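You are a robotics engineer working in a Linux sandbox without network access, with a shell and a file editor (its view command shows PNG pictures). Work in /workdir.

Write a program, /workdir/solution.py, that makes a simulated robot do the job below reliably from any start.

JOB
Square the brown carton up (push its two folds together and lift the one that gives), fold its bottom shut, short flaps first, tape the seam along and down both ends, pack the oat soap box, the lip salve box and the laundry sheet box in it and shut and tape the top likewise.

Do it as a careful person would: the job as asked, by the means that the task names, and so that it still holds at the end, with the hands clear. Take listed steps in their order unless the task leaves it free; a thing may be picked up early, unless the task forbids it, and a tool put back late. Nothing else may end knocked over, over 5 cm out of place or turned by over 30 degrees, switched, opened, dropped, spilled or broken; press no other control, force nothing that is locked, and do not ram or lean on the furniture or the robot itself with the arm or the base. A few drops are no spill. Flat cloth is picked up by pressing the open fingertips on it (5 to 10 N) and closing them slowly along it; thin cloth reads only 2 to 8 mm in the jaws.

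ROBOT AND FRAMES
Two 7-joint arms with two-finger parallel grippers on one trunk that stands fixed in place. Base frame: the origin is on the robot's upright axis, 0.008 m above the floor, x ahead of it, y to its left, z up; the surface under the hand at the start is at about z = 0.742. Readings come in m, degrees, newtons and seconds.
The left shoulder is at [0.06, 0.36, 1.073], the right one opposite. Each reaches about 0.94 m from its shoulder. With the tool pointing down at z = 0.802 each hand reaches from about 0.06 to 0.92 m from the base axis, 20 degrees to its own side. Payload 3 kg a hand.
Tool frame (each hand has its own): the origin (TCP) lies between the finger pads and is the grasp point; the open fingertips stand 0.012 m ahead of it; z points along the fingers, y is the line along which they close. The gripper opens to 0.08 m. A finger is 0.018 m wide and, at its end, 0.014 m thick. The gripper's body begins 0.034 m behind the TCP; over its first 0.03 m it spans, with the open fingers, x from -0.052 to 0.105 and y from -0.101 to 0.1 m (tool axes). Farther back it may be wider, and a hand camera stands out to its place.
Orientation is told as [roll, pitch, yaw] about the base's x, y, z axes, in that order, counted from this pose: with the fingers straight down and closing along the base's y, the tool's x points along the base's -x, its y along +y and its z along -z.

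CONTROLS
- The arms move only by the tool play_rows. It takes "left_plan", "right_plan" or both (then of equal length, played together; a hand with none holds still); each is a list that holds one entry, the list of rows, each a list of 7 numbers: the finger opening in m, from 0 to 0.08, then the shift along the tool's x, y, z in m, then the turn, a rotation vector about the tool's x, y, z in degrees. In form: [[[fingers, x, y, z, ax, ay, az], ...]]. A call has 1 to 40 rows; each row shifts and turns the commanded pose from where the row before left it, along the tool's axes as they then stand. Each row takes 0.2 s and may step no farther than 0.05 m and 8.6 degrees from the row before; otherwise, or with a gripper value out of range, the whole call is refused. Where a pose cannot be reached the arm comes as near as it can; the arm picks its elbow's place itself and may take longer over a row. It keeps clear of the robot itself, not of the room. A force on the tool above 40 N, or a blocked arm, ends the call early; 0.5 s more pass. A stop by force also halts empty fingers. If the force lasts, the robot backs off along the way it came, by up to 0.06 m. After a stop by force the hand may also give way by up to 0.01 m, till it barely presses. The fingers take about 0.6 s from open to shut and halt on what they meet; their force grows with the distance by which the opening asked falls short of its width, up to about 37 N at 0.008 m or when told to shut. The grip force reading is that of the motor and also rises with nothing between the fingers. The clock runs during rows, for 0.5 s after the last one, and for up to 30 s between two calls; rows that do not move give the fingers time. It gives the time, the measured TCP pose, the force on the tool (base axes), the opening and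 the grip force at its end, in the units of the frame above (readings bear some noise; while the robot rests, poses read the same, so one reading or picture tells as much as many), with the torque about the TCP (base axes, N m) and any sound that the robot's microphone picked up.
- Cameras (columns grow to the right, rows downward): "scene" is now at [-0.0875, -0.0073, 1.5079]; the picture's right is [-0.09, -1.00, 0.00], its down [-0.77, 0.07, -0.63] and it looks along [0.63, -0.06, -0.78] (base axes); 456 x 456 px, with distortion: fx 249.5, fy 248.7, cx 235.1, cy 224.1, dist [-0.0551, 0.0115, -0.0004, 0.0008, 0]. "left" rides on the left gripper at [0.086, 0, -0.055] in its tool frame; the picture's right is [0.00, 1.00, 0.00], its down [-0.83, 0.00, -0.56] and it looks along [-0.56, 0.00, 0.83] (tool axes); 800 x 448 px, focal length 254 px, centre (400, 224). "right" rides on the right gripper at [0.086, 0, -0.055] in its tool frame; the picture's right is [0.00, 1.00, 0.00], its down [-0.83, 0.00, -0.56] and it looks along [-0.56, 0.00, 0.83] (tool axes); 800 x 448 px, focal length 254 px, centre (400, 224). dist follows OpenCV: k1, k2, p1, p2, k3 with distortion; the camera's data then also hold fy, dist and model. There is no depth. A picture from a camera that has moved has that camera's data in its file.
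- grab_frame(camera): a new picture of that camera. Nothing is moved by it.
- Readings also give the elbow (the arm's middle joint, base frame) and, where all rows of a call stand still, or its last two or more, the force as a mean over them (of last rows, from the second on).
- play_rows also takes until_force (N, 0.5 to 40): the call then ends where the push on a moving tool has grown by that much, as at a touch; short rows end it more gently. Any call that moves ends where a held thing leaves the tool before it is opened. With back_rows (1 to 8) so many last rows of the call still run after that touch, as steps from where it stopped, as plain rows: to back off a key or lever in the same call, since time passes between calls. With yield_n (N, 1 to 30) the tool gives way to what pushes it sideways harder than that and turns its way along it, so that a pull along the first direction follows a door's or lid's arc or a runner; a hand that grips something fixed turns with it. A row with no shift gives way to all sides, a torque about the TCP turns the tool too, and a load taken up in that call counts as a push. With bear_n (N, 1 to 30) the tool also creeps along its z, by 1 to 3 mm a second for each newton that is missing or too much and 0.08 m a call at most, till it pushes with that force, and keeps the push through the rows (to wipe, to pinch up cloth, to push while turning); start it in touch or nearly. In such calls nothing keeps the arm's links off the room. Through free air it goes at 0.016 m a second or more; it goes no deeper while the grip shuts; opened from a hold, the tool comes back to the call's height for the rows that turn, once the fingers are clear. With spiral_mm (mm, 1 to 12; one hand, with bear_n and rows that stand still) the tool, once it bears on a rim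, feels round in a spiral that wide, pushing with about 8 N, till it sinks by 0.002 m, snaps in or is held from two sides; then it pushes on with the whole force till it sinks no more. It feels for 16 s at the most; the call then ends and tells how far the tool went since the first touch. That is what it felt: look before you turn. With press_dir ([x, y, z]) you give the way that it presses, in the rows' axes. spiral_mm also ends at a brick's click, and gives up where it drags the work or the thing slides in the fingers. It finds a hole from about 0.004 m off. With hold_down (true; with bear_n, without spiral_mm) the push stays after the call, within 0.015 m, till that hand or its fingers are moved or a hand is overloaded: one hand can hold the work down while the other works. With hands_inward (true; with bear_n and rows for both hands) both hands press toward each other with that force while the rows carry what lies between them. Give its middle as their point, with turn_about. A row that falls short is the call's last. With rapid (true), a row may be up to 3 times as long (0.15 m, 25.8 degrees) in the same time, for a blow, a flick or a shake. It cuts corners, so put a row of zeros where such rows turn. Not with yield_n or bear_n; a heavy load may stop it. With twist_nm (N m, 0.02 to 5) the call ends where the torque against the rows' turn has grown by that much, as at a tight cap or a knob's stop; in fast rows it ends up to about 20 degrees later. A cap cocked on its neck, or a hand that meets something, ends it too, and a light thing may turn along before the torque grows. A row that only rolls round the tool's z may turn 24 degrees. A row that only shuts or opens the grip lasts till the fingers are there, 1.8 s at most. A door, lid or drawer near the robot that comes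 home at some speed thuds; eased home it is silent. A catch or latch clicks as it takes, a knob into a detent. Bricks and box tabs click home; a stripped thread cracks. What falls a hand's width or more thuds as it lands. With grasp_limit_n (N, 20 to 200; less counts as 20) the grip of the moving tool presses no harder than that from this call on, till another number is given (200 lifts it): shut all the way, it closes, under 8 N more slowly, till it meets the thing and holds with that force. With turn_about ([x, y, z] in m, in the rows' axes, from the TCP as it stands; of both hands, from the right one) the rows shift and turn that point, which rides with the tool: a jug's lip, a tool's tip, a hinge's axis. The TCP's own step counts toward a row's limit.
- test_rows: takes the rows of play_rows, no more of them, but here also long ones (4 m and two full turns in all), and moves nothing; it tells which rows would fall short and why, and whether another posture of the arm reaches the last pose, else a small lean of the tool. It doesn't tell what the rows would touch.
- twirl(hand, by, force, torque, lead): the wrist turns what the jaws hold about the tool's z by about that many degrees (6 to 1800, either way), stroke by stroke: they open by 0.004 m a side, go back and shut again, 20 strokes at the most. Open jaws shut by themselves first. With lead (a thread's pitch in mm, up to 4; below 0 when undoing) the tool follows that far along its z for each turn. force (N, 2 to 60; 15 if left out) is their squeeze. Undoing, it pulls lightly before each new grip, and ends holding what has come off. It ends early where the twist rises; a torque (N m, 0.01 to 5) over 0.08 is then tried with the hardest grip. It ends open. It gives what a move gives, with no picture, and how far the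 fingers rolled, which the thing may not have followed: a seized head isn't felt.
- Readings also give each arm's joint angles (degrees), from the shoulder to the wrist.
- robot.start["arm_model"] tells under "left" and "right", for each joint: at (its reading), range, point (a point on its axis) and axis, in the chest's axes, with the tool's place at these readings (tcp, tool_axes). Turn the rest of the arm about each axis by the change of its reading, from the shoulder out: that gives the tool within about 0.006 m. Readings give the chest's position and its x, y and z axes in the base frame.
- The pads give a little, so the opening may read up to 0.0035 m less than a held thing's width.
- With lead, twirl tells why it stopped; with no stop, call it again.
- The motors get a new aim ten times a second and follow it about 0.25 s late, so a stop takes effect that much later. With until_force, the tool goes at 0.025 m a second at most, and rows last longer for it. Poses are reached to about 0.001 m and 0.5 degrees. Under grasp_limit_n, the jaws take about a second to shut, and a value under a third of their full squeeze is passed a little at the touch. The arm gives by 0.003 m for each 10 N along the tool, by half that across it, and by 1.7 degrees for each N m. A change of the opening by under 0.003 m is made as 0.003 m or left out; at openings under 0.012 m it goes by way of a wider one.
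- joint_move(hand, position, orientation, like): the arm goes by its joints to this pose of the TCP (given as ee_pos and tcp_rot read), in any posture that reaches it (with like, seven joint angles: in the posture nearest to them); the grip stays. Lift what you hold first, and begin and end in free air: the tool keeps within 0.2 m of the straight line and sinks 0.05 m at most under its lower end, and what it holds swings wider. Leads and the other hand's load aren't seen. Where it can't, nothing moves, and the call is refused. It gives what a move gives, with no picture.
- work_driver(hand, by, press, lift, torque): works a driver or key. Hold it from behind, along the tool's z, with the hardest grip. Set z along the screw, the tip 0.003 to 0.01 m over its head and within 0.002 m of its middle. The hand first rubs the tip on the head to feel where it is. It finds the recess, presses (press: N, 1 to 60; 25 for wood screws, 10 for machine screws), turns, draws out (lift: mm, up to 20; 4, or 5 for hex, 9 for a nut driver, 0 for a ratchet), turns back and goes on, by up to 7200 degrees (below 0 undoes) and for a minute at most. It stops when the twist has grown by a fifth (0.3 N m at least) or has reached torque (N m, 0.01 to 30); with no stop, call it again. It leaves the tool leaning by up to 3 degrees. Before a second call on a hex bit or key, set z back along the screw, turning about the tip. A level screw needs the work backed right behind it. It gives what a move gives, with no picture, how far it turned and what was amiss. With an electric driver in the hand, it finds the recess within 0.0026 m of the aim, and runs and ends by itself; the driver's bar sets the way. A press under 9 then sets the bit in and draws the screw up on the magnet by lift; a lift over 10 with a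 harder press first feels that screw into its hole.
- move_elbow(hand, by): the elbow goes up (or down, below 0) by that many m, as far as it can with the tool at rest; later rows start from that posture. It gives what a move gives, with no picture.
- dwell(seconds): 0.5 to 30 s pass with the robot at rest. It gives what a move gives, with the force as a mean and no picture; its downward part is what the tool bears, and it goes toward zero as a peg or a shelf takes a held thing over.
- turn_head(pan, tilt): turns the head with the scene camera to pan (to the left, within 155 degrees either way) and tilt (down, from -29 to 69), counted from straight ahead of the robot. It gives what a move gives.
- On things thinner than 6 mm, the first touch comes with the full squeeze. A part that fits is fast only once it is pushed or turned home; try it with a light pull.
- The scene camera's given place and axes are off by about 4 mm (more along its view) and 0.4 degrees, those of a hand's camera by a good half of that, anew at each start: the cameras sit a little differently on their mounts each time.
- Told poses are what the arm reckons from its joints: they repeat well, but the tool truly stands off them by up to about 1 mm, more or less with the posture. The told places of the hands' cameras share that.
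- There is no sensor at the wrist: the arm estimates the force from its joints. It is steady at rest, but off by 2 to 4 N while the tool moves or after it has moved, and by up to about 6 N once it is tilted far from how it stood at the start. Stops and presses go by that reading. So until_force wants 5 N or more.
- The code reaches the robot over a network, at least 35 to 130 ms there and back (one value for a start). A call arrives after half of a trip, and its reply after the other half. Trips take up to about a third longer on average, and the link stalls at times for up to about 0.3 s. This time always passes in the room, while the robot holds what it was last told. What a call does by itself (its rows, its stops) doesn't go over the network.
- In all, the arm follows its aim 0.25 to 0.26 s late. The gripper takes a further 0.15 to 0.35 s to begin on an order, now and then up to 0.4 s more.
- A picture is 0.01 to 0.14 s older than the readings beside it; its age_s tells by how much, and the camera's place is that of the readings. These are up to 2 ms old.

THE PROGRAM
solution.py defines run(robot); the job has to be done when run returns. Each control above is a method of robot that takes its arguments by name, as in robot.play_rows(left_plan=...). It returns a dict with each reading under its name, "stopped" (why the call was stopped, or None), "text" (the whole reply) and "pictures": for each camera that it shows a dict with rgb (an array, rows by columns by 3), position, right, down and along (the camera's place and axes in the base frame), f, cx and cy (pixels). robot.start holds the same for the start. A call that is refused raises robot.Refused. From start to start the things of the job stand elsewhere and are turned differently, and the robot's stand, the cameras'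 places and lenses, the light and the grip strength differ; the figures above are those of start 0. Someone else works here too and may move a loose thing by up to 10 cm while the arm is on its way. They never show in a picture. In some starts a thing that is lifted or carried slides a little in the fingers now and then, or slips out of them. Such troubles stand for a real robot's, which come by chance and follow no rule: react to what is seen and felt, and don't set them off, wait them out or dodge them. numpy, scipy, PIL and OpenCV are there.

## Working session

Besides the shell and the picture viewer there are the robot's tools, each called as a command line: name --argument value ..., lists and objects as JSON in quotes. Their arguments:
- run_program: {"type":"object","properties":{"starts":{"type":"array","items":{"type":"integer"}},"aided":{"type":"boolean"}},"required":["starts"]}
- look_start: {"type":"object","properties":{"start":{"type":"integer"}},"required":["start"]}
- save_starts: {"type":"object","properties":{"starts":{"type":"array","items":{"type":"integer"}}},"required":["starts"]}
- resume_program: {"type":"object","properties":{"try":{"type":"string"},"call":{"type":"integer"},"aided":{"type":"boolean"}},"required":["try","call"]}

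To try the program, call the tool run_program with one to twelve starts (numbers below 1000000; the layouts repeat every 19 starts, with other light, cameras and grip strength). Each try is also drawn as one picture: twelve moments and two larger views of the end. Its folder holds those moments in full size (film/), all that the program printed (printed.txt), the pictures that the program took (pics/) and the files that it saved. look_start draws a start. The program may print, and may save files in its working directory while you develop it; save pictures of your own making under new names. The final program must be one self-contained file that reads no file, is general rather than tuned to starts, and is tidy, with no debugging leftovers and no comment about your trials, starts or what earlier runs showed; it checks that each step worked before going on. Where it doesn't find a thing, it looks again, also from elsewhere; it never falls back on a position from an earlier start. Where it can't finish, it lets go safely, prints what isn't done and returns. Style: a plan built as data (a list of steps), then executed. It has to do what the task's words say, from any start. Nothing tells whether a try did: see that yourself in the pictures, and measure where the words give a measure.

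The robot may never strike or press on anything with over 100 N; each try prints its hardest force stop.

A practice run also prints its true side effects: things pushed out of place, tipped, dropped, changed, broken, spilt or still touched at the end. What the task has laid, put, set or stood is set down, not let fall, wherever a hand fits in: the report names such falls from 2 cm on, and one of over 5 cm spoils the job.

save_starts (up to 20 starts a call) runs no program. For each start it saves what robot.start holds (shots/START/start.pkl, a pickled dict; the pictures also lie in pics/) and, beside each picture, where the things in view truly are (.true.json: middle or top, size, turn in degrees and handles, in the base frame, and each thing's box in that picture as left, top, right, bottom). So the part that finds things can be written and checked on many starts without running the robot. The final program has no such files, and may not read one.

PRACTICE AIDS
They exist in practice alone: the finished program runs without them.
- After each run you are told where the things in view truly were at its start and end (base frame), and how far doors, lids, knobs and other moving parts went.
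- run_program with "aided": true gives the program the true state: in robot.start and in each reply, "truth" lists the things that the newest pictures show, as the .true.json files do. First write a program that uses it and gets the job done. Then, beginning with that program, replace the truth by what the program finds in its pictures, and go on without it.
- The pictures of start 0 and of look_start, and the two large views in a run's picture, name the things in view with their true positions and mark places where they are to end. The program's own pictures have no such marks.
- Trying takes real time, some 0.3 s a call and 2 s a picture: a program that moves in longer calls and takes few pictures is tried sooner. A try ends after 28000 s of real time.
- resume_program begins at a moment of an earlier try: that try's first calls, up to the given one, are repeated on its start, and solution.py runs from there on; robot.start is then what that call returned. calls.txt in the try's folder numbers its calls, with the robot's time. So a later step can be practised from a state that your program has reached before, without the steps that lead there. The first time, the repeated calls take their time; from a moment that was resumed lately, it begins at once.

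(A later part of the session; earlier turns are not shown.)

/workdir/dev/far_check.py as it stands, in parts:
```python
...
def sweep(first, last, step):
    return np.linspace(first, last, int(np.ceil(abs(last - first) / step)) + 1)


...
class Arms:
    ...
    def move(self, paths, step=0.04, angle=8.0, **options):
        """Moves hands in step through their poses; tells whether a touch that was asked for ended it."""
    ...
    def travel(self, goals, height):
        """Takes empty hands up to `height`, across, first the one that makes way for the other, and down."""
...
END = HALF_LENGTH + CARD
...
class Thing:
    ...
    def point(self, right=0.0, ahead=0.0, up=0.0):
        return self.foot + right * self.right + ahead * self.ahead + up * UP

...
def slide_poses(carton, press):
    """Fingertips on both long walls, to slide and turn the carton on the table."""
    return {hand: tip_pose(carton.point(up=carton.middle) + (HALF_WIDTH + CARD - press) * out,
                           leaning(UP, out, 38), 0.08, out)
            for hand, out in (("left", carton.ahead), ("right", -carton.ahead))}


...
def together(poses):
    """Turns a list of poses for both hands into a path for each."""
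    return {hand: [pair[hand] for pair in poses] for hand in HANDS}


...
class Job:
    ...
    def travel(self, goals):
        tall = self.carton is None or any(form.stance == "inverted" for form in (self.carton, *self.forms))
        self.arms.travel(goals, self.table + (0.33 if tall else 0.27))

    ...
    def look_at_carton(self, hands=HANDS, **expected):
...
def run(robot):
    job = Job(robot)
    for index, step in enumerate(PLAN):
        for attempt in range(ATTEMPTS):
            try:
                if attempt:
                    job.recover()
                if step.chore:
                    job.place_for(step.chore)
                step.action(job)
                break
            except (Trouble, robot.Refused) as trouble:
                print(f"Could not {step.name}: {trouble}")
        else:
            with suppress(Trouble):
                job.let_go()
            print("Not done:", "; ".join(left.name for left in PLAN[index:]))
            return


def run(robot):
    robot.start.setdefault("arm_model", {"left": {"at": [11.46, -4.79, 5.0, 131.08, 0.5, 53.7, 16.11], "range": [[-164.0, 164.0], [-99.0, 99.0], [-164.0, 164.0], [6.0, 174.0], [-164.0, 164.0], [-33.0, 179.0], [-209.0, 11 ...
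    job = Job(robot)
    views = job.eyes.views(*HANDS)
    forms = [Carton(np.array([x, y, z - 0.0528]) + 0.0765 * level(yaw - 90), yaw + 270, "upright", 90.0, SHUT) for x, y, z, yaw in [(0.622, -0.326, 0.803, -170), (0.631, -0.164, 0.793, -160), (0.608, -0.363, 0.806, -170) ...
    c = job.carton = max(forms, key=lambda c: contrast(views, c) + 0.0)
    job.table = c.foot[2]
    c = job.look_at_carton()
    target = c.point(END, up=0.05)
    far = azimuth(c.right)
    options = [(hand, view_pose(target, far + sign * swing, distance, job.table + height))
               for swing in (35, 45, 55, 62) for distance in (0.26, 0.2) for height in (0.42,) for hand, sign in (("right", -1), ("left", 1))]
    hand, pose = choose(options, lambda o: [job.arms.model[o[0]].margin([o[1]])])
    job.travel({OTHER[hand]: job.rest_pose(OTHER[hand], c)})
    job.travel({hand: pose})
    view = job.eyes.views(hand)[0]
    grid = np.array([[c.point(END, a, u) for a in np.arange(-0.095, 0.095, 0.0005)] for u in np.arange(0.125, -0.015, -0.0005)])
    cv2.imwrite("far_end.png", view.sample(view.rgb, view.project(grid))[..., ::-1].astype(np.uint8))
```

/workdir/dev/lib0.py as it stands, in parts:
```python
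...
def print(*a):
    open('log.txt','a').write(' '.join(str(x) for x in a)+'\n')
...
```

resume_program --try "089_start1025" --call 466

```text
start 1025: the program ran to its end; ended at 951 s after 10 calls; force stops 0; side effects: none; picture: runs/096_start1025/film.png
truly, at the start (base frame, m): brown carton middle [0.559, -0.207, 0.746], turned -59.0 degrees; oat soap box middle [0.503, 0.209, 0.764], turned -131.0 degrees; brown carton inside top [0.521, -0.23, 0.823], turned -59.0 degrees; lip salve box middle [0.562, 0.149, 0.759], turned -140.0 degrees; laundry sheet box middle [0.619, 0.093, 0.763], turned -133.0 degrees; toiletries tray middle [0.559, 0.152, 0.749], turned -135.0 degrees; brown carton left bottom flap middle [0.468, -0.221, 0.753], turned to 0.0 degrees (shut 90.0, open 0.0); brown carton front bottom flap middle [0.483, -0.253, 0.746], turned to 0.0 degrees (shut 90.0, open 0.0); brown carton left wall middle [0.541, -0.177, 0.753], turned to 2.0 degrees (shut 90.0, open 0.0); brown carton back bottom flap middle [0.56, -0.382, 0.755], turned to 0.0 degrees (shut 90.0, open 0.0); brown carton back wall middle [0.636, -0.336, 0.755], turned to 178.0 degrees (shut 90.0, open 0.0); brown carton left top flap middle [0.613, -0.133, 0.753], turned to 0.0 degrees (shut 90.0, open 0.0); brown carton front top flap middle [0.635, -0.161, 0.746], turned to 0.0 degrees (shut 90.0, open 0.0); orange t-shirt middle [0.877, 0.28, 0.78], its own corners (two of the hem, then the upper outer ends) [[0.887, 0.201, 0.75], [0.874, 0.273, 0.75], [0.972, 0.335, 0.75], [0.804, 0.22, 0.75]], the middle of its top edge [0.894, 0.365, 0.754], 21% lying open; washing tub middle [0.886, 0.277, 0.779], turned -86.0 degrees; brown carton back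 top flap middle [0.712, -0.29, 0.755], turned to 0.0 degrees (shut 90.0, open 0.0)
truly, at the end (base frame, m): brown carton middle [0.619, -0.228, 0.797], turned -160.0 degrees; brown carton left top flap middle [0.659, -0.133, 0.844], turned to 90.0 degrees (shut 90.0, open 0.0); brown carton back top flap middle [0.573, -0.122, 0.847], turned to 90.3 degrees (shut 90.0, open 0.0); brown carton left wall middle [0.694, -0.118, 0.797], turned to 87.4 degrees (shut 90.0, open 0.0); brown carton front top flap middle [0.606, -0.192, 0.847], turned to 90.3 degrees (shut 90.0, open 0.0); brown carton back wall middle [0.56, -0.086, 0.797], turned to 92.6 degrees (shut 90.0, open 0.0); brown carton right top flap middle [0.52, -0.181, 0.844], turned to 90.0 degrees (shut 90.0, open 0.0); carton leaflet middle [0.923, -0.157, 0.877], turned -79.0 degrees; toiletries tray middle [0.56, 0.152, 0.749], turned -135.0 degrees; red tape gun middle [0.695, -0.522, 0.773], turned -2.0 degrees; brown carton right wall middle [0.484, -0.196, 0.797], turned to 87.4 degrees (shut 90.0, open 0.0)
truly, parts that move: brown carton left bottom flap turns from 90 (shut) to 0 (open) degrees: 0 at the start, 0 to 144.9 on the way, 89.7 at the end; brown carton front bottom flap turns from 90 (shut) to 0 (open) degrees: 0 at the start, -0.4 to 90.3 on the way, 90 at the end; brown carton left wall turns from 90 (shut) to 0 (open) degrees: 2 at the start, 2 to 133.8 on the way, 87.4 at the end; brown carton back bottom flap turns from 90 (shut) to 0 (open) degrees: 0 at the start, -0.7 to 90.3 on the way, 90 at the end; brown carton back wall turns from 90 (shut) to 0 (open) degrees: 178 at the start, 46.2 to 178 on the way, 92.6 at the end; brown carton left top flap turns from 90 (shut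) to 0 (open) degrees: 0 at the start, 0 to 144.7 on the way, 90 at the end; brown carton front top flap turns from 90 (shut) to 0 (open) degrees: 0 at the start, -101.7 to 90.4 on the way, 90.3 at the end; brown carton back top flap turns from 90 (shut) to 0 (open) degrees: 0 at the start, -102.1 to 90.3 on the way, 90.3 at the end
```

resume_program --try "089_start1026" --call 470

```text
start 1026: the program crashed; ended at 951 s after 9 calls; force stops 0; side effects: none; picture: runs/097_start1026/film.png
truly, at the start (base frame, m): brown carton middle [0.635, -0.165, 0.744], turned -86.0 degrees; oat soap box middle [0.562, 0.257, 0.762], turned -156.0 degrees; brown carton inside top [0.59, -0.168, 0.821], turned -86.0 degrees; lip salve box middle [0.592, 0.178, 0.757], turned -165.0 degrees; laundry sheet box middle [0.619, 0.103, 0.761], turned -158.0 degrees; brown carton back wall middle [0.646, -0.314, 0.753], turned to 178.0 degrees (shut 90.0, open 0.0); brown carton back top flap middle [0.735, -0.307, 0.753], turned to 0.0 degrees (shut 90.0, open 0.0); brown carton back bottom flap middle [0.558, -0.321, 0.753], turned to 0.0 degrees (shut 90.0, open 0.0); brown carton left wall middle [0.632, -0.13, 0.751], turned to 2.0 degrees (shut 90.0, open 0.0); brown carton front top flap middle [0.724, -0.158, 0.744], turned to 0.0 degrees (shut 90.0, open 0.0); brown carton front bottom flap middle [0.546, -0.171, 0.744], turned to 0.0 degrees (shut 90.0, open 0.0); brown carton left top flap middle [0.717, -0.123, 0.751], turned to 0.0 degrees (shut 90.0, open 0.0); brown carton left bottom flap middle [0.548, -0.136, 0.751], turned to 0.0 degrees (shut 90.0, open 0.0); toiletries tray middle [0.59, 0.182, 0.747], turned -160.0 degrees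; carton leaflet middle [1.0, -0.207, 0.875], turned -89.0 degrees; red tape gun middle [0.753, -0.576, 0.771], turned 2.0 degrees
truly, at the end (base frame, m): brown carton middle [0.661, -0.274, 0.795], turned -170.0 degrees; brown carton left top flap middle [0.718, -0.187, 0.841], turned to 90.0 degrees (shut 90.0, open 0.0); brown carton front top flap middle [0.654, -0.237, 0.845], turned to 90.3 degrees (shut 90.0, open 0.0); brown carton back top flap middle [0.637, -0.161, 0.845], turned to 90.2 degrees (shut 90.0, open 0.0); brown carton left wall middle [0.756, -0.179, 0.795], turned to 88.2 degrees (shut 90.0, open 0.0); carton leaflet middle [1.0, -0.207, 0.875], turned -89.0 degrees; brown carton right top flap middle [0.573, -0.211, 0.841], turned to 90.0 degrees (shut 90.0, open 0.0); brown carton back wall middle [0.63, -0.124, 0.795], turned to 91.8 degrees (shut 90.0, open 0.0); toiletries tray middle [0.59, 0.182, 0.747], turned -160.0 degrees; brown carton right wall middle [0.535, -0.218, 0.795], turned to 88.2 degrees (shut 90.0, open 0.0)
truly, parts that move: brown carton back wall turns from 90 (shut) to 0 (open) degrees: 178 at the start, 46.2 to 178 on the way, 91.8 at the end; brown carton back top flap turns from 90 (shut) to 0 (open) degrees: 0 at the start, -101.4 to 90.3 on the way, 90.2 at the end; brown carton back bottom flap turns from 90 (shut) to 0 (open) degrees: 0 at the start, -0.3 to 90.3 on the way, 90 at the end; brown carton left wall turns from 90 (shut) to 0 (open) degrees: 2 at the start, 2 to 133.8 on the way, 88.2 at the end; brown carton front top flap turns from 90 (shut) to 0 (open) degrees: 0 at the start, -102.6 to 90.3 on the way, 90.3 at the end; brown carton front bottom flap turns from 90 (shut) to 0 (open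) degrees: 0 at the start, 0 to 90.4 on the way, 90 at the end; brown carton left top flap turns from 90 (shut) to 0 (open) degrees: 0 at the start, 0 to 141.8 on the way, 90 at the end; brown carton left bottom flap turns from 90 (shut) to 0 (open) degrees: 0 at the start, 0 to 143.9 on the way, 89.7 at the end
Traceback (most recent call last):
  File "solution.py", line 365, in swing
    self.reading = self.robot.joint_move(hand=hand, position=goal.place.tolist(), orientation=angles.tolist(),
                   ~~~~~~~~~~~~~~~~~~~~~^^^^^^^^^^^^^^^^^^^^^^^^^^^^^^^^^^^^^^^^^^^^^^^^^^^^^^^^^^^^^^^^^^^^^^
Refused: it found no way there; nothing moved

During handling of the above exception, another exception occurred:

Traceback (most recent call last):
  File "solution.py", line 1965, in run
    job.travel({hand: pose})
    ~~~~~~~~~~^^^^^^^^^^^^^^
  File "solution.py", line 1335, in travel
    self.arms.travel(goals, self.table + (0.33 if tall else 0.27))
    ~~~~~~~~~~~~~~~~^^^^^^^^^^^^^^^^^^^^^^^^^^^^^^^^^^^^^^^^^^^^^^
  File "solution.py", line 384, in travel
    self.swing(hand, above[hand], ways[hand][-1])
    ~~~~~~~~~~^^^^^^^^^^^^^^^^^^^^^^^^^^^^^^^^^^^
  File "solution.py", line 368, in swing
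    return self.carry(hand, goal, 0)
           ~~~~~~~~~~^^^^^^^^^^^^^^^
  File "solution.py", line 359, in carry
    self.move({hand: self.route(hand, goal, height)})
    ~~~~~~~~~^^^^^^^^^^^^^^^^^^^^^^^^^^^^^^^^^^^^^^^^
  File "solution.py", line 335, in move
    raise Trouble(stopped or f"the {short[0]} hand could not reach its pose")
<run_path>.Trouble: the right hand could not reach its pose
```

resume_program --try "089_start1027" --call 497

```text
start 1027: the program crashed; ended at 1059 s after 9 calls; force stops 0; side effects: none; picture: runs/098_start1027/film.png
truly, at the start (base frame, m): brown carton middle [0.622, -0.04, 0.761], turned -107.0 degrees; oat soap box middle [0.616, 0.213, 0.78], turned 71.0 degrees; brown carton inside top [0.58, -0.026, 0.838], turned -107.0 degrees; lip salve box middle [0.539, 0.246, 0.775], turned 62.0 degrees; laundry sheet box middle [0.466, 0.277, 0.779], turned 69.0 degrees; brown carton back top flap middle [0.663, -0.209, 0.77], turned to 0.0 degrees (shut 90.0, open 0.0); brown carton back wall middle [0.578, -0.183, 0.77], turned to 178.0 degrees (shut 90.0, open 0.0); brown carton front top flap middle [0.707, -0.066, 0.761], turned to 0.0 degrees (shut 90.0, open 0.0); brown carton left top flap middle [0.714, -0.031, 0.768], turned to 0.0 degrees (shut 90.0, open 0.0); brown carton left wall middle [0.633, -0.006, 0.768], turned to 2.0 degrees (shut 90.0, open 0.0); brown carton back bottom flap middle [0.493, -0.156, 0.77], turned to 0.0 degrees (shut 90.0, open 0.0); brown carton front bottom flap middle [0.538, -0.013, 0.761], turned to 0.0 degrees (shut 90.0, open 0.0); brown carton left bottom flap middle [0.552, 0.019, 0.768], turned to 0.0 degrees (shut 90.0, open 0.0); toiletries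 tray middle [0.543, 0.244, 0.765], turned 67.0 degrees; carton leaflet middle [0.948, -0.066, 0.892], turned -95.0 degrees; red tape gun middle [0.684, -0.465, 0.789], turned -10.0 degrees
truly, at the end (base frame, m): brown carton middle [0.66, -0.099, 0.812], turned -180.0 degrees; brown carton left top flap middle [0.731, -0.023, 0.859], turned to 90.0 degrees (shut 90.0, open 0.0); brown carton front top flap middle [0.66, -0.061, 0.862], turned to 90.3 degrees (shut 90.0, open 0.0); brown carton back top flap middle [0.654, 0.017, 0.862], turned to 90.3 degrees (shut 90.0, open 0.0); brown carton left wall middle [0.769, -0.022, 0.812], turned to 87.6 degrees (shut 90.0, open 0.0); carton leaflet middle [0.948, -0.066, 0.892], turned -95.0 degrees; brown carton right top flap middle [0.583, -0.021, 0.859], turned to 90.0 degrees (shut 90.0, open 0.0); toiletries tray middle [0.543, 0.244, 0.765], turned 67.0 degrees; brown carton back wall middle [0.654, 0.055, 0.812], turned to 92.4 degrees (shut 90.0, open 0.0); brown carton right wall middle [0.545, -0.022, 0.812], turned to 87.6 degrees (shut 90.0, open 0.0)
truly, parts that move: brown carton back top flap turns from 90 (shut) to 0 (open) degrees: 0 at the start, -102.9 to 90.3 on the way, 90.3 at the end; brown carton back wall turns from 90 (shut) to 0 (open) degrees: 178 at the start, 46.5 to 178 on the way, 92.4 at the end; brown carton front top flap turns from 90 (shut) to 0 (open) degrees: 0 at the start, -101.9 to 90.3 on the way, 90.3 at the end; brown carton left top flap turns from 90 (shut) to 0 (open) degrees: 0 at the start, 0 to 143.6 on the way, 90 at the end; brown carton left wall turns from 90 (shut) to 0 (open) degrees: 2 at the start, 2 to 133.5 on the way, 87.6 at the end; brown carton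 back bottom flap turns from 90 (shut) to 0 (open) degrees: 0 at the start, -1.5 to 90.3 on the way, 90 at the end; brown carton front bottom flap turns from 90 (shut) to 0 (open) degrees: 0 at the start, -1.5 to 90.3 on the way, 90 at the end; brown carton left bottom flap turns from 90 (shut) to 0 (open) degrees: 0 at the start, 0 to 144.9 on the way, 89.7 at the end
Traceback (most recent call last):
  File "solution.py", line 365, in swing
    self.reading = self.robot.joint_move(hand=hand, position=goal.place.tolist(), orientation=angles.tolist(),
                   ~~~~~~~~~~~~~~~~~~~~~^^^^^^^^^^^^^^^^^^^^^^^^^^^^^^^^^^^^^^^^^^^^^^^^^^^^^^^^^^^^^^^^^^^^^^
Refused: it found no way there; nothing moved

During handling of the above exception, another exception occurred:

Traceback (most recent call last):
  File "solution.py", line 1965, in run
    job.travel({hand: pose})
    ~~~~~~~~~~^^^^^^^^^^^^^^
  File "solution.py", line 1335, in travel
    self.arms.travel(goals, self.table + (0.33 if tall else 0.27))
    ~~~~~~~~~~~~~~~~^^^^^^^^^^^^^^^^^^^^^^^^^^^^^^^^^^^^^^^^^^^^^^
  File "solution.py", line 384, in travel
    self.swing(hand, above[hand], ways[hand][-1])
    ~~~~~~~~~~^^^^^^^^^^^^^^^^^^^^^^^^^^^^^^^^^^^
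  File "solution.py", line 368, in swing
    return self.carry(hand, goal, 0)
           ~~~~~~~~~~^^^^^^^^^^^^^^^
  File "solution.py", line 359, in carry
    self.move({hand: self.route(hand, goal, height)})
    ~~~~~~~~~^^^^^^^^^^^^^^^^^^^^^^^^^^^^^^^^^^^^^^^^
  File "solution.py", line 335, in move
    raise Trouble(stopped or f"the {short[0]} hand could not reach its pose")
<run_path>.Trouble: the right hand could not reach its pose
```

resume_program --try "089_start1028" --call 464

```text
start 1028: the program ran to its end; ended at 989 s after 9 calls; force stops 0; side effects: none; picture: runs/099_start1028/film.png
truly, at the start (base frame, m): brown carton middle [0.562, -0.277, 0.759], turned -85.0 degrees; oat soap box middle [0.535, 0.166, 0.777], turned -148.0 degrees; brown carton inside top [0.517, -0.281, 0.836], turned -85.0 degrees; lip salve box middle [0.575, 0.092, 0.772], turned -157.0 degrees; laundry sheet box middle [0.613, 0.022, 0.776], turned -150.0 degrees; brown carton back wall middle [0.575, -0.426, 0.768], turned to 178.0 degrees (shut 90.0, open 0.0); brown carton back bottom flap middle [0.486, -0.434, 0.768], turned to 0.0 degrees (shut 90.0, open 0.0); brown carton back top flap middle [0.663, -0.418, 0.768], turned to 0.0 degrees (shut 90.0, open 0.0); brown carton front bottom flap middle [0.473, -0.285, 0.759], turned to 0.0 degrees (shut 90.0, open 0.0); brown carton left wall middle [0.559, -0.242, 0.766], turned to 2.0 degrees (shut 90.0, open 0.0); brown carton left bottom flap middle [0.474, -0.249, 0.766], turned to 0.0 degrees (shut 90.0, open 0.0); brown carton front top flap middle [0.65, -0.269, 0.759], turned to 0.0 degrees (shut 90.0, open 0.0); brown carton left top flap middle [0.643, -0.234, 0.766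], turned to 0.0 degrees (shut 90.0, open 0.0); toiletries tray middle [0.573, 0.096, 0.762], turned -152.0 degrees; red tape gun middle [0.594, -0.64, 0.786], turned 9.0 degrees; carton leaflet middle [0.885, -0.277, 0.89], turned -103.0 degrees
truly, at the end (base frame, m): brown carton middle [0.586, -0.338, 0.81], turned -170.0 degrees; brown carton left top flap middle [0.643, -0.251, 0.857], turned to 90.0 degrees (shut 90.0, open 0.0); carton leaflet middle [0.885, -0.277, 0.89], turned -103.0 degrees; brown carton front top flap middle [0.579, -0.301, 0.86], turned to 90.3 degrees (shut 90.0, open 0.0); brown carton left wall middle [0.681, -0.244, 0.81], turned to 88.4 degrees (shut 90.0, open 0.0); brown carton back top flap middle [0.562, -0.225, 0.86], turned to 90.3 degrees (shut 90.0, open 0.0); brown carton right top flap middle [0.498, -0.275, 0.857], turned to 90.0 degrees (shut 90.0, open 0.0); brown carton back wall middle [0.555, -0.188, 0.81], turned to 91.6 degrees (shut 90.0, open 0.0); toiletries tray middle [0.573, 0.096, 0.762], turned -152.0 degrees; brown carton right wall middle [0.46, -0.282, 0.81], turned to 88.4 degrees (shut 90.0, open 0.0)
truly, parts that move: brown carton back wall turns from 90 (shut) to 0 (open) degrees: 178 at the start, 45.9 to 178 on the way, 91.6 at the end; brown carton back bottom flap turns from 90 (shut) to 0 (open) degrees: 0 at the start, -0.3 to 90.3 on the way, 90 at the end; brown carton back top flap turns from 90 (shut) to 0 (open) degrees: 0 at the start, -102.4 to 90.3 on the way, 90.3 at the end; brown carton front bottom flap turns from 90 (shut) to 0 (open) degrees: 0 at the start, 0 to 90.3 on the way, 90 at the end; brown carton left wall turns from 90 (shut) to 0 (open) degrees: 2 at the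 start, 2 to 134.1 on the way, 88.4 at the end; brown carton left bottom flap turns from 90 (shut) to 0 (open) degrees: 0 at the start, 0 to 143.2 on the way, 89.7 at the end; brown carton front top flap turns from 90 (shut) to 0 (open) degrees: 0 at the start, -102.4 to 90.3 on the way, 90.3 at the end; brown carton left top flap turns from 90 (shut) to 0 (open) degrees: 0 at the start, 0 to 146.9 on the way, 90 at the end
```

resume_program --try "089_start1029" --call 464

```text
start 1029: the program ran to its end; ended at 921 s after 10 calls; force stops 0; side effects: none; picture: runs/100_start1029/film.png
truly, at the start (base frame, m): brown carton middle [0.717, -0.083, 0.745], turned -78.0 degrees; oat soap box middle [0.715, 0.175, 0.763], turned 25.0 degrees; brown carton inside top [0.674, -0.093, 0.822], turned -78.0 degrees; lip salve box middle [0.685, 0.254, 0.758], turned 16.0 degrees; laundry sheet box middle [0.657, 0.329, 0.762], turned 23.0 degrees; brown carton back bottom flap middle [0.661, -0.248, 0.754], turned to 0.0 degrees (shut 90.0, open 0.0); brown carton back wall middle [0.748, -0.23, 0.754], turned to 178.0 degrees (shut 90.0, open 0.0); toiletries tray middle [0.687, 0.25, 0.748], turned 21.0 degrees; brown carton front bottom flap middle [0.63, -0.102, 0.745], turned to 0.0 degrees (shut 90.0, open 0.0); brown carton left bottom flap middle [0.627, -0.067, 0.751], turned to 0.0 degrees (shut 90.0, open 0.0); brown carton back top flap middle [0.835, -0.212, 0.754], turned to 0.0 degrees (shut 90.0, open 0.0); brown carton left wall middle [0.71, -0.049, 0.751], turned to 2.0 degrees (shut 90.0, open 0.0); brown carton front top flap middle [0.804, -0.065, 0.745], turned to 0.0 degrees (shut 90.0, open 0.0); brown carton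 left top flap middle [0.793, -0.031, 0.751], turned to 0.0 degrees (shut 90.0, open 0.0); red tape gun middle [0.751, -0.524, 0.772], turned -3.0 degrees
truly, at the end (base frame, m): brown carton middle [0.65, -0.148, 0.796], turned -160.0 degrees; brown carton left top flap middle [0.691, -0.053, 0.842], turned to 90.0 degrees (shut 90.0, open 0.0); brown carton back top flap middle [0.605, -0.042, 0.846], turned to 90.3 degrees (shut 90.0, open 0.0); brown carton left wall middle [0.726, -0.038, 0.796], turned to 87.7 degrees (shut 90.0, open 0.0); brown carton front top flap middle [0.637, -0.112, 0.846], turned to 90.3 degrees (shut 90.0, open 0.0); brown carton back wall middle [0.592, -0.006, 0.796], turned to 92.3 degrees (shut 90.0, open 0.0); toiletries tray middle [0.687, 0.25, 0.748], turned 21.0 degrees; brown carton right top flap middle [0.552, -0.101, 0.842], turned to 90.0 degrees (shut 90.0, open 0.0)
truly, parts that move: brown carton back bottom flap turns from 90 (shut) to 0 (open) degrees: 0 at the start, -1.5 to 90.3 on the way, 90 at the end; brown carton back wall turns from 90 (shut) to 0 (open) degrees: 178 at the start, 46.5 to 178 on the way, 92.3 at the end; brown carton front bottom flap turns from 90 (shut) to 0 (open) degrees: 0 at the start, -1.2 to 90.3 on the way, 90 at the end; brown carton left bottom flap turns from 90 (shut) to 0 (open) degrees: 0 at the start, 0 to 144.3 on the way, 89.7 at the end; brown carton back top flap turns from 90 (shut) to 0 (open) degrees: 0 at the start, -102.3 to 90.3 on the way, 90.3 at the end; brown carton left wall turns from 90 (shut) to 0 (open) degrees: 2 at the start, 2 to 133.5 on the way, 87.7 at the end; brown carton front top flap turns from 90 (shut) to 0 (open) degrees: 0 at the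 start, -102.2 to 90.3 on the way, 90.3 at the end; brown carton left top flap turns from 90 (shut) to 0 (open) degrees: 0 at the start, 0 to 144.7 on the way, 90 at the end
```

```bash
cd /workdir && cp final_089.py solution.py && md5sum solution.py runs/089_start1029/solution.py && python3 - <<'E'
import cv2,glob,numpy as np
ims=[]
for f in sorted(glob.glob('runs/*/far_end.png')):
    i=cv2.resize(cv2.imread(f),None,fx=0.7,fy=0.7); i=np.clip(i*(110/np.median(i[40:170,40:220,2])),0,255).astype(np.uint8); cv2.putText(i,f.split('start')[1][:4],(5,18),0,0.6,(0,255,255),2); ims.append(i)
ims+=[ims[0]*0]*(-len(ims)%5)
cv2.imwrite('m.png',np.vstack([np.hstack(ims[r:r+5]) for r in range(0,len(ims),5)]))
E
```

```text
05322531fa538971e0e65db9e08cc06d  solution.py
05322531fa538971e0e65db9e08cc06d  runs/089_start1029/solution.py
```

View /workdir/m.png

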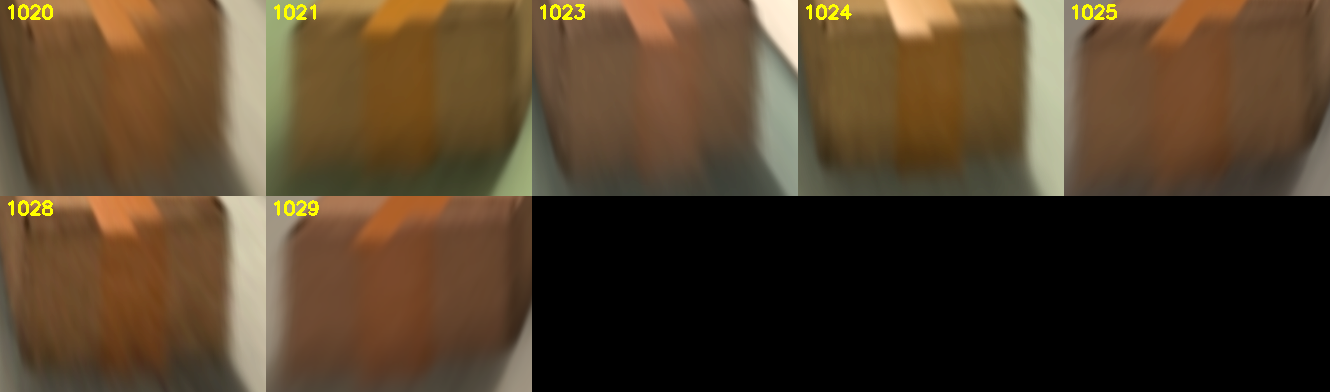

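```bash
cd /workdir && md5sum solution.py runs/089_start1029/solution.py && grep -n "open(\|pickle\|imwrite\|truth\|^import\|^from" solution.py; python3 - <<'E'
import cv2,numpy as np
ims=[]
for d in ('093_start1022','097_start1026','098_start1027'):
    i=cv2.imread(f'runs/{d}/film.png')[600:1000,640:1280]; i=cv2.resize(i[120:330,190:440],None,fx=2,fy=2,interpolation=cv2.INTER_CUBIC); cv2.putText(i,d[-4:],(5,18),0,0.6,(0,255,255),2); ims.append(i)
cv2.imwrite('m.png',np.hstack(ims))
E
```

```text
05322531fa538971e0e65db9e08cc06d  solution.py
05322531fa538971e0e65db9e08cc06d  runs/089_start1029/solution.py
5:from contextlib import suppress
6:from dataclasses import dataclass, replace
7:from functools import partial
8:from heapq import heappop, heappush
9:from itertools import product
10:from typing import Callable, NamedTuple
12:import cv2
13:import numpy as np
14:from scipy import ndimage
15:from scipy.spatial.transform import Rotation
```

View /workdir/m.png

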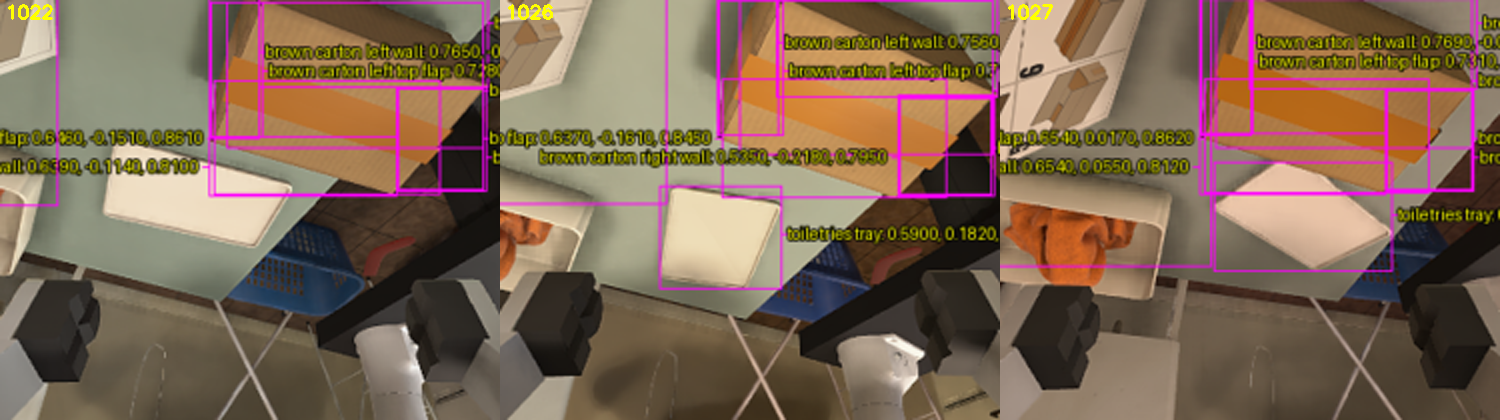

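```bash
cd /workdir && python3 - <<'E'
s=open('dev/far_check.py').read()
s=s.replace('''    target = c.point(END, up=0.05)
''','''    way = [replace(c, heading=c.heading + a) for a in sweep(0, 32, 4)]
    job.travel(slide_poses(c, -0.022))
    with suppress(Trouble):
        job.arms.move(together([slide_poses(p, 0.001) for p in way]), step=0.006)
        job.arms.move(slide_poses(way[-1], -0.022), step=0.006)
    c = job.look_at_carton(heading=way[-1].heading)
    target = c.point(END, up=0.05)
''').replace('''    job.travel({hand: pose})
    view =''','''    with suppress(Trouble):
        job.travel({hand: pose})
    view =''')
open('solution.py','w').write(s)
E
```

```text
(no output)
```

resume_program --try "089_start1022" --call 517

```text
start 1022: the program ran to its end; ended at 1076 s after 20 calls; force stops 0; side effects: none; picture: runs/101_start1022/film.png
truly, at the start (base frame, m): brown carton middle [0.691, -0.191, 0.76], turned -99.0 degrees; oat soap box middle [0.608, 0.09, 0.778], turned -75.0 degrees; brown carton inside top [0.647, -0.184, 0.836], turned -99.0 degrees; lip salve box middle [0.69, 0.106, 0.773], turned -84.0 degrees; laundry sheet box middle [0.769, 0.12, 0.777], turned -77.0 degrees; brown carton back bottom flap middle [0.581, -0.325, 0.769], turned to 0.0 degrees (shut 90.0, open 0.0); brown carton right bottom flap middle [0.579, -0.36, 0.762], turned to -0.0 degrees (shut 90.0, open 0.0); brown carton back wall middle [0.669, -0.339, 0.769], turned to 178.0 degrees (shut 90.0, open 0.0); toiletries tray middle [0.686, 0.105, 0.763], turned -79.0 degrees; brown carton back top flap middle [0.756, -0.352, 0.769], turned to 0.0 degrees (shut 90.0, open 0.0); brown carton front bottom flap middle [0.604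, -0.177, 0.76], turned to 0.0 degrees (shut 90.0, open 0.0); brown carton left bottom flap middle [0.613, -0.143, 0.766], turned to 0.0 degrees (shut 90.0, open 0.0); brown carton left wall middle [0.697, -0.156, 0.766], turned to 2.0 degrees (shut 90.0, open 0.0); brown carton front top flap middle [0.779, -0.204, 0.76], turned to 0.0 degrees (shut 90.0, open 0.0); brown carton left top flap middle [0.781, -0.169, 0.766], turned to 0.0 degrees (shut 90.0, open 0.0)
truly, at the end (base frame, m): brown carton middle [0.709, -0.246, 0.81], turned -138.0 degrees; brown carton left top flap middle [0.711, -0.142, 0.857], turned to 90.0 degrees (shut 90.0, open 0.0); brown carton back top flap middle [0.628, -0.163, 0.861], turned to 90.3 degrees (shut 90.0, open 0.0); brown carton left wall middle [0.739, -0.115, 0.81], turned to 88.0 degrees (shut 90.0, open 0.0); brown carton front top flap middle [0.683, -0.217, 0.861], turned to 90.3 degrees (shut 90.0, open 0.0); toiletries tray middle [0.686, 0.105, 0.763], turned -79.0 degrees; brown carton back wall middle [0.603, -0.134, 0.81], turned to 92.0 degrees (shut 90.0, open 0.0); brown carton right top flap middle [0.6, -0.238, 0.857], turned to 90.0 degrees (shut 90.0, open 0.0); brown carton right wall middle [0.572, -0.265, 0.81], turned to 88.0 degrees (shut 90.0, open 0.0)
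truly, parts that move: brown carton back bottom flap turns from 90 (shut) to 0 (open) degrees: 0 at the start, -1.5 to 90.3 on the way, 90 at the end; brown carton right bottom flap turns from 90 (shut) to 0 (open) degrees: -0 at the start, -0 to 144.4 on the way, 89.7 at the end; brown carton back wall turns from 90 (shut) to 0 (open) degrees: 178 at the start, 46.3 to 178 on the way, 92 at the end; brown carton back top flap turns from 90 (shut) to 0 (open) degrees: 0 at the start, -103.3 to 90.3 on the way, 90.3 at the end; brown carton front bottom flap turns from 90 (shut) to 0 (open) degrees: 0 at the start, -1.5 to 90.4 on the way, 90 at the end; brown carton left bottom flap turns from 90 (shut) to 0 (open) degrees: 0 at the start, 0 to 144.4 on the way, 89.7 at the end; brown carton left wall turns from 90 (shut) to 0 (open) degrees: 2 at the start, 2 to 133.7 on the way, 88 at the end; brown carton front top flap turns from 90 (shut) to 0 (open) degrees: 0 at the start, -102.4 to 90.4 on the way, 90.3 at the end
```

resume_program --try "089_start1026" --call 470

```text
start 1026: the program ran to its end; ended at 971 s after 19 calls; force stops 0; side effects: none; picture: runs/102_start1026/film.png
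truly, at the start (base frame, m): brown carton middle [0.635, -0.165, 0.744], turned -86.0 degrees; oat soap box middle [0.562, 0.257, 0.762], turned -156.0 degrees; brown carton inside top [0.59, -0.168, 0.821], turned -86.0 degrees; lip salve box middle [0.592, 0.178, 0.757], turned -165.0 degrees; laundry sheet box middle [0.619, 0.103, 0.761], turned -158.0 degrees; brown carton back wall middle [0.646, -0.314, 0.753], turned to 178.0 degrees (shut 90.0, open 0.0); brown carton back top flap middle [0.735, -0.307, 0.753], turned to 0.0 degrees (shut 90.0, open 0.0); brown carton back bottom flap middle [0.558, -0.321, 0.753], turned to 0.0 degrees (shut 90.0, open 0.0); brown carton left wall middle [0.632, -0.13, 0.751], turned to 2.0 degrees (shut 90.0, open 0.0); brown carton front top flap middle [0.724, -0.158, 0.744], turned to 0.0 degrees (shut 90.0, open 0.0); brown carton front bottom flap middle [0.546, -0.171, 0.744], turned to 0.0 degrees (shut 90.0, open 0.0); brown carton left top flap middle [0.717, -0.123, 0.751], turned to 0.0 degrees (shut 90.0, open 0.0); brown carton left bottom flap middle [0.548, -0.136, 0.751], turned to 0.0 degrees (shut 90.0, open 0.0); toiletries tray middle [0.59, 0.182, 0.747], turned -160.0 degrees; carton leaflet middle [1.0, -0.207, 0.875], turned -89.0 degrees; red tape gun middle [0.753, -0.576, 0.771], turned 2.0 degrees
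truly, at the end (base frame, m): brown carton middle [0.699, -0.254, 0.795], turned -138.0 degrees; brown carton left top flap middle [0.702, -0.15, 0.841], turned to 90.0 degrees (shut 90.0, open 0.0); brown carton left wall middle [0.729, -0.123, 0.795], turned to 88.2 degrees (shut 90.0, open 0.0); brown carton back top flap middle [0.619, -0.171, 0.845], turned to 90.2 degrees (shut 90.0, open 0.0); brown carton front top flap middle [0.674, -0.226, 0.845], turned to 90.3 degrees (shut 90.0, open 0.0); brown carton back wall middle [0.593, -0.143, 0.795], turned to 91.8 degrees (shut 90.0, open 0.0); brown carton right top flap middle [0.591, -0.247, 0.841], turned to 90.0 degrees (shut 90.0, open 0.0); brown carton right wall middle [0.563, -0.273, 0.795], turned to 88.2 degrees (shut 90.0, open 0.0); toiletries tray middle [0.59, 0.182, 0.747], turned -160.0 degrees
truly, parts that move: brown carton back wall turns from 90 (shut) to 0 (open) degrees: 178 at the start, 91.8 to 178 on the way, 91.8 at the end; brown carton back top flap turns from 90 (shut) to 0 (open) degrees: 0 at the start, 0 to 90.2 on the way, 90.2 at the end; brown carton back bottom flap turns from 90 (shut) to 0 (open) degrees: 0 at the start, 0 to 0 on the way, 0 at the end; brown carton left wall turns from 90 (shut) to 0 (open) degrees: 2 at the start, 2 to 88.2 on the way, 88.2 at the end; brown carton front top flap turns from 90 (shut) to 0 (open) degrees: 0 at the start, 0 to 90.3 on the way, 90.3 at the end; brown carton front bottom flap turns from 90 (shut) to 0 (open) degrees: 0 at the start, 0 to 0 on the way, 0 at the end; brown carton left top flap turns from 90 (shut) to 0 (open) degrees: 0 at the start, 0 to 90 on the way, 90 at the end; brown carton left bottom flap turns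 from 90 (shut) to 0 (open) degrees: 0 at the start, 0 to 0 on the way, 0 at the end
```

resume_program --try "089_start1027" --call 497

```text
start 1027: the program ran to its end; ended at 1078 s after 19 calls; force stops 0; side effects: none; picture: runs/103_start1027/film.png
truly, at the start (base frame, m): brown carton middle [0.622, -0.04, 0.761], turned -107.0 degrees; oat soap box middle [0.616, 0.213, 0.78], turned 71.0 degrees; brown carton inside top [0.58, -0.026, 0.838], turned -107.0 degrees; lip salve box middle [0.539, 0.246, 0.775], turned 62.0 degrees; laundry sheet box middle [0.466, 0.277, 0.779], turned 69.0 degrees; brown carton back top flap middle [0.663, -0.209, 0.77], turned to 0.0 degrees (shut 90.0, open 0.0); brown carton back wall middle [0.578, -0.183, 0.77], turned to 178.0 degrees (shut 90.0, open 0.0); brown carton front top flap middle [0.707, -0.066, 0.761], turned to 0.0 degrees (shut 90.0, open 0.0); brown carton left top flap middle [0.714, -0.031, 0.768], turned to 0.0 degrees (shut 90.0, open 0.0); brown carton left wall middle [0.633, -0.006, 0.768], turned to 2.0 degrees (shut 90.0, open 0.0); brown carton back bottom flap middle [0.493, -0.156, 0.77], turned to 0.0 degrees (shut 90.0, open 0.0); brown carton front bottom flap middle [0.538, -0.013, 0.761], turned to 0.0 degrees (shut 90.0, open 0.0); brown carton left bottom flap middle [0.552, 0.019, 0.768], turned to 0.0 degrees (shut 90.0, open 0.0); toiletries tray middle [0.543, 0.244, 0.765], turned 67.0 degrees; carton leaflet middle [0.948, -0.066, 0.892], turned -95.0 degrees; red tape gun middle [0.684, -0.465, 0.789], turned -10.0 degrees
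truly, at the end (base frame, m): brown carton middle [0.7, -0.088, 0.812], turned -148.0 degrees; brown carton left top flap middle [0.72, 0.013, 0.859], turned to 90.0 degrees (shut 90.0, open 0.0); brown carton back top flap middle [0.634, 0.007, 0.862], turned to 90.3 degrees (shut 90.0, open 0.0); brown carton left wall middle [0.752, 0.035, 0.812], turned to 87.6 degrees (shut 90.0, open 0.0); brown carton front top flap middle [0.68, -0.056, 0.862], turned to 90.3 degrees (shut 90.0, open 0.0); brown carton back wall middle [0.614, 0.039, 0.812], turned to 92.4 degrees (shut 90.0, open 0.0); orange t-shirt middle [0.885, 0.392, 0.795], its own corners (two of the hem, then the upper outer ends) [[0.898, 0.314, 0.765], [0.882, 0.385, 0.765], [0.977, 0.453, 0.765], [0.815, 0.329, 0.765]], the middle of its top edge [0.898, 0.478, 0.769], 21% lying open; brown carton right top flap middle [0.594, -0.062, 0.859], turned to 90.0 degrees (shut 90.0, open 0.0); red tape gun middle [0.686, -0.467, 0.789], turned -9.0 degrees; washing tub middle [0.894, 0.39, 0.795], turned -83.0 degrees; carton leaflet middle [0.948, -0.066, 0.892], turned -95.0 degrees; toiletries tray middle [0.543, 0.244, 0.765], turned 67.0 degrees
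truly, parts that move: brown carton back top flap turns from 90 (shut) to 0 (open) degrees: 0 at the start, 0 to 90.3 on the way, 90.3 at the end; brown carton back wall turns from 90 (shut) to 0 (open) degrees: 178 at the start, 92.4 to 178 on the way, 92.4 at the end; brown carton front top flap turns from 90 (shut) to 0 (open) degrees: 0 at the start, 0 to 90.3 on the way, 90.3 at the end; brown carton left top flap turns from 90 (shut) to 0 (open) degrees: 0 at the start, 0 to 90 on the way, 90 at the end; brown carton left wall turns from 90 (shut) to 0 (open) degrees: 2 at the start, 2 to 87.6 on the way, 87.6 at the end; brown carton back bottom flap turns from 90 (shut) to 0 (open) degrees: 0 at the start, 0 to 0 on the way, 0 at the end; brown carton front bottom flap turns from 90 (shut) to 0 (open) degrees: 0 at the start, 0 to 0 on the way, 0 at the end; brown carton left bottom flap turns from 90 (shut) to 0 (open) degrees: 0 at the start, 0 to 0 on the way, 0 at the end
```

```bash
cd /workdir && cp final_089.py solution.py && md5sum solution.py runs/089_start1029/solution.py && python3 - <<'E'
import cv2,glob,numpy as np
ims=[]
for f in sorted(glob.glob('runs/10[1-9]*/far_end.png')):
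    i=cv2.resize(cv2.imread(f),None,fx=0.7,fy=0.7); i=np.clip(i*(110/np.median(i[40:170,40:220,2])),0,255).astype(np.uint8); cv2.putText(i,f.split('start')[1][:4],(5,18),0,0.6,(0,255,255),2); ims.append(i)
cv2.imwrite('m.png',np.hstack(ims))
E
```

```text
05322531fa538971e0e65db9e08cc06d  solution.py
05322531fa538971e0e65db9e08cc06d  runs/089_start1029/solution.py
```

View /workdir/m.png

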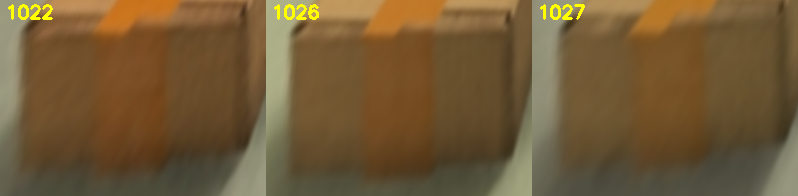

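```bash
cd /workdir && md5sum solution.py final_089.py && python3 -c "import ast;t=ast.parse(open('solution.py').read());print('run' in [n.name for n in t.body if isinstance(n,ast.FunctionDef)])" && wc -l solution.py && grep -nE "open\(|pickle|np\.load|imread|imwrite|truth" solution.py; grep -nE "^(import|from) " solution.py
```

```text
05322531fa538971e0e65db9e08cc06d  solution.py
05322531fa538971e0e65db9e08cc06d  final_089.py
True
1948 solution.py
5:from contextlib import suppress
6:from dataclasses import dataclass, replace
7:from functools import partial
8:from heapq import heappop, heappush
9:from itertools import product
10:from typing import Callable, NamedTuple
12:import cv2
13:import numpy as np
14:from scipy import ndimage
15:from scipy.spatial.transform import Rotation
```

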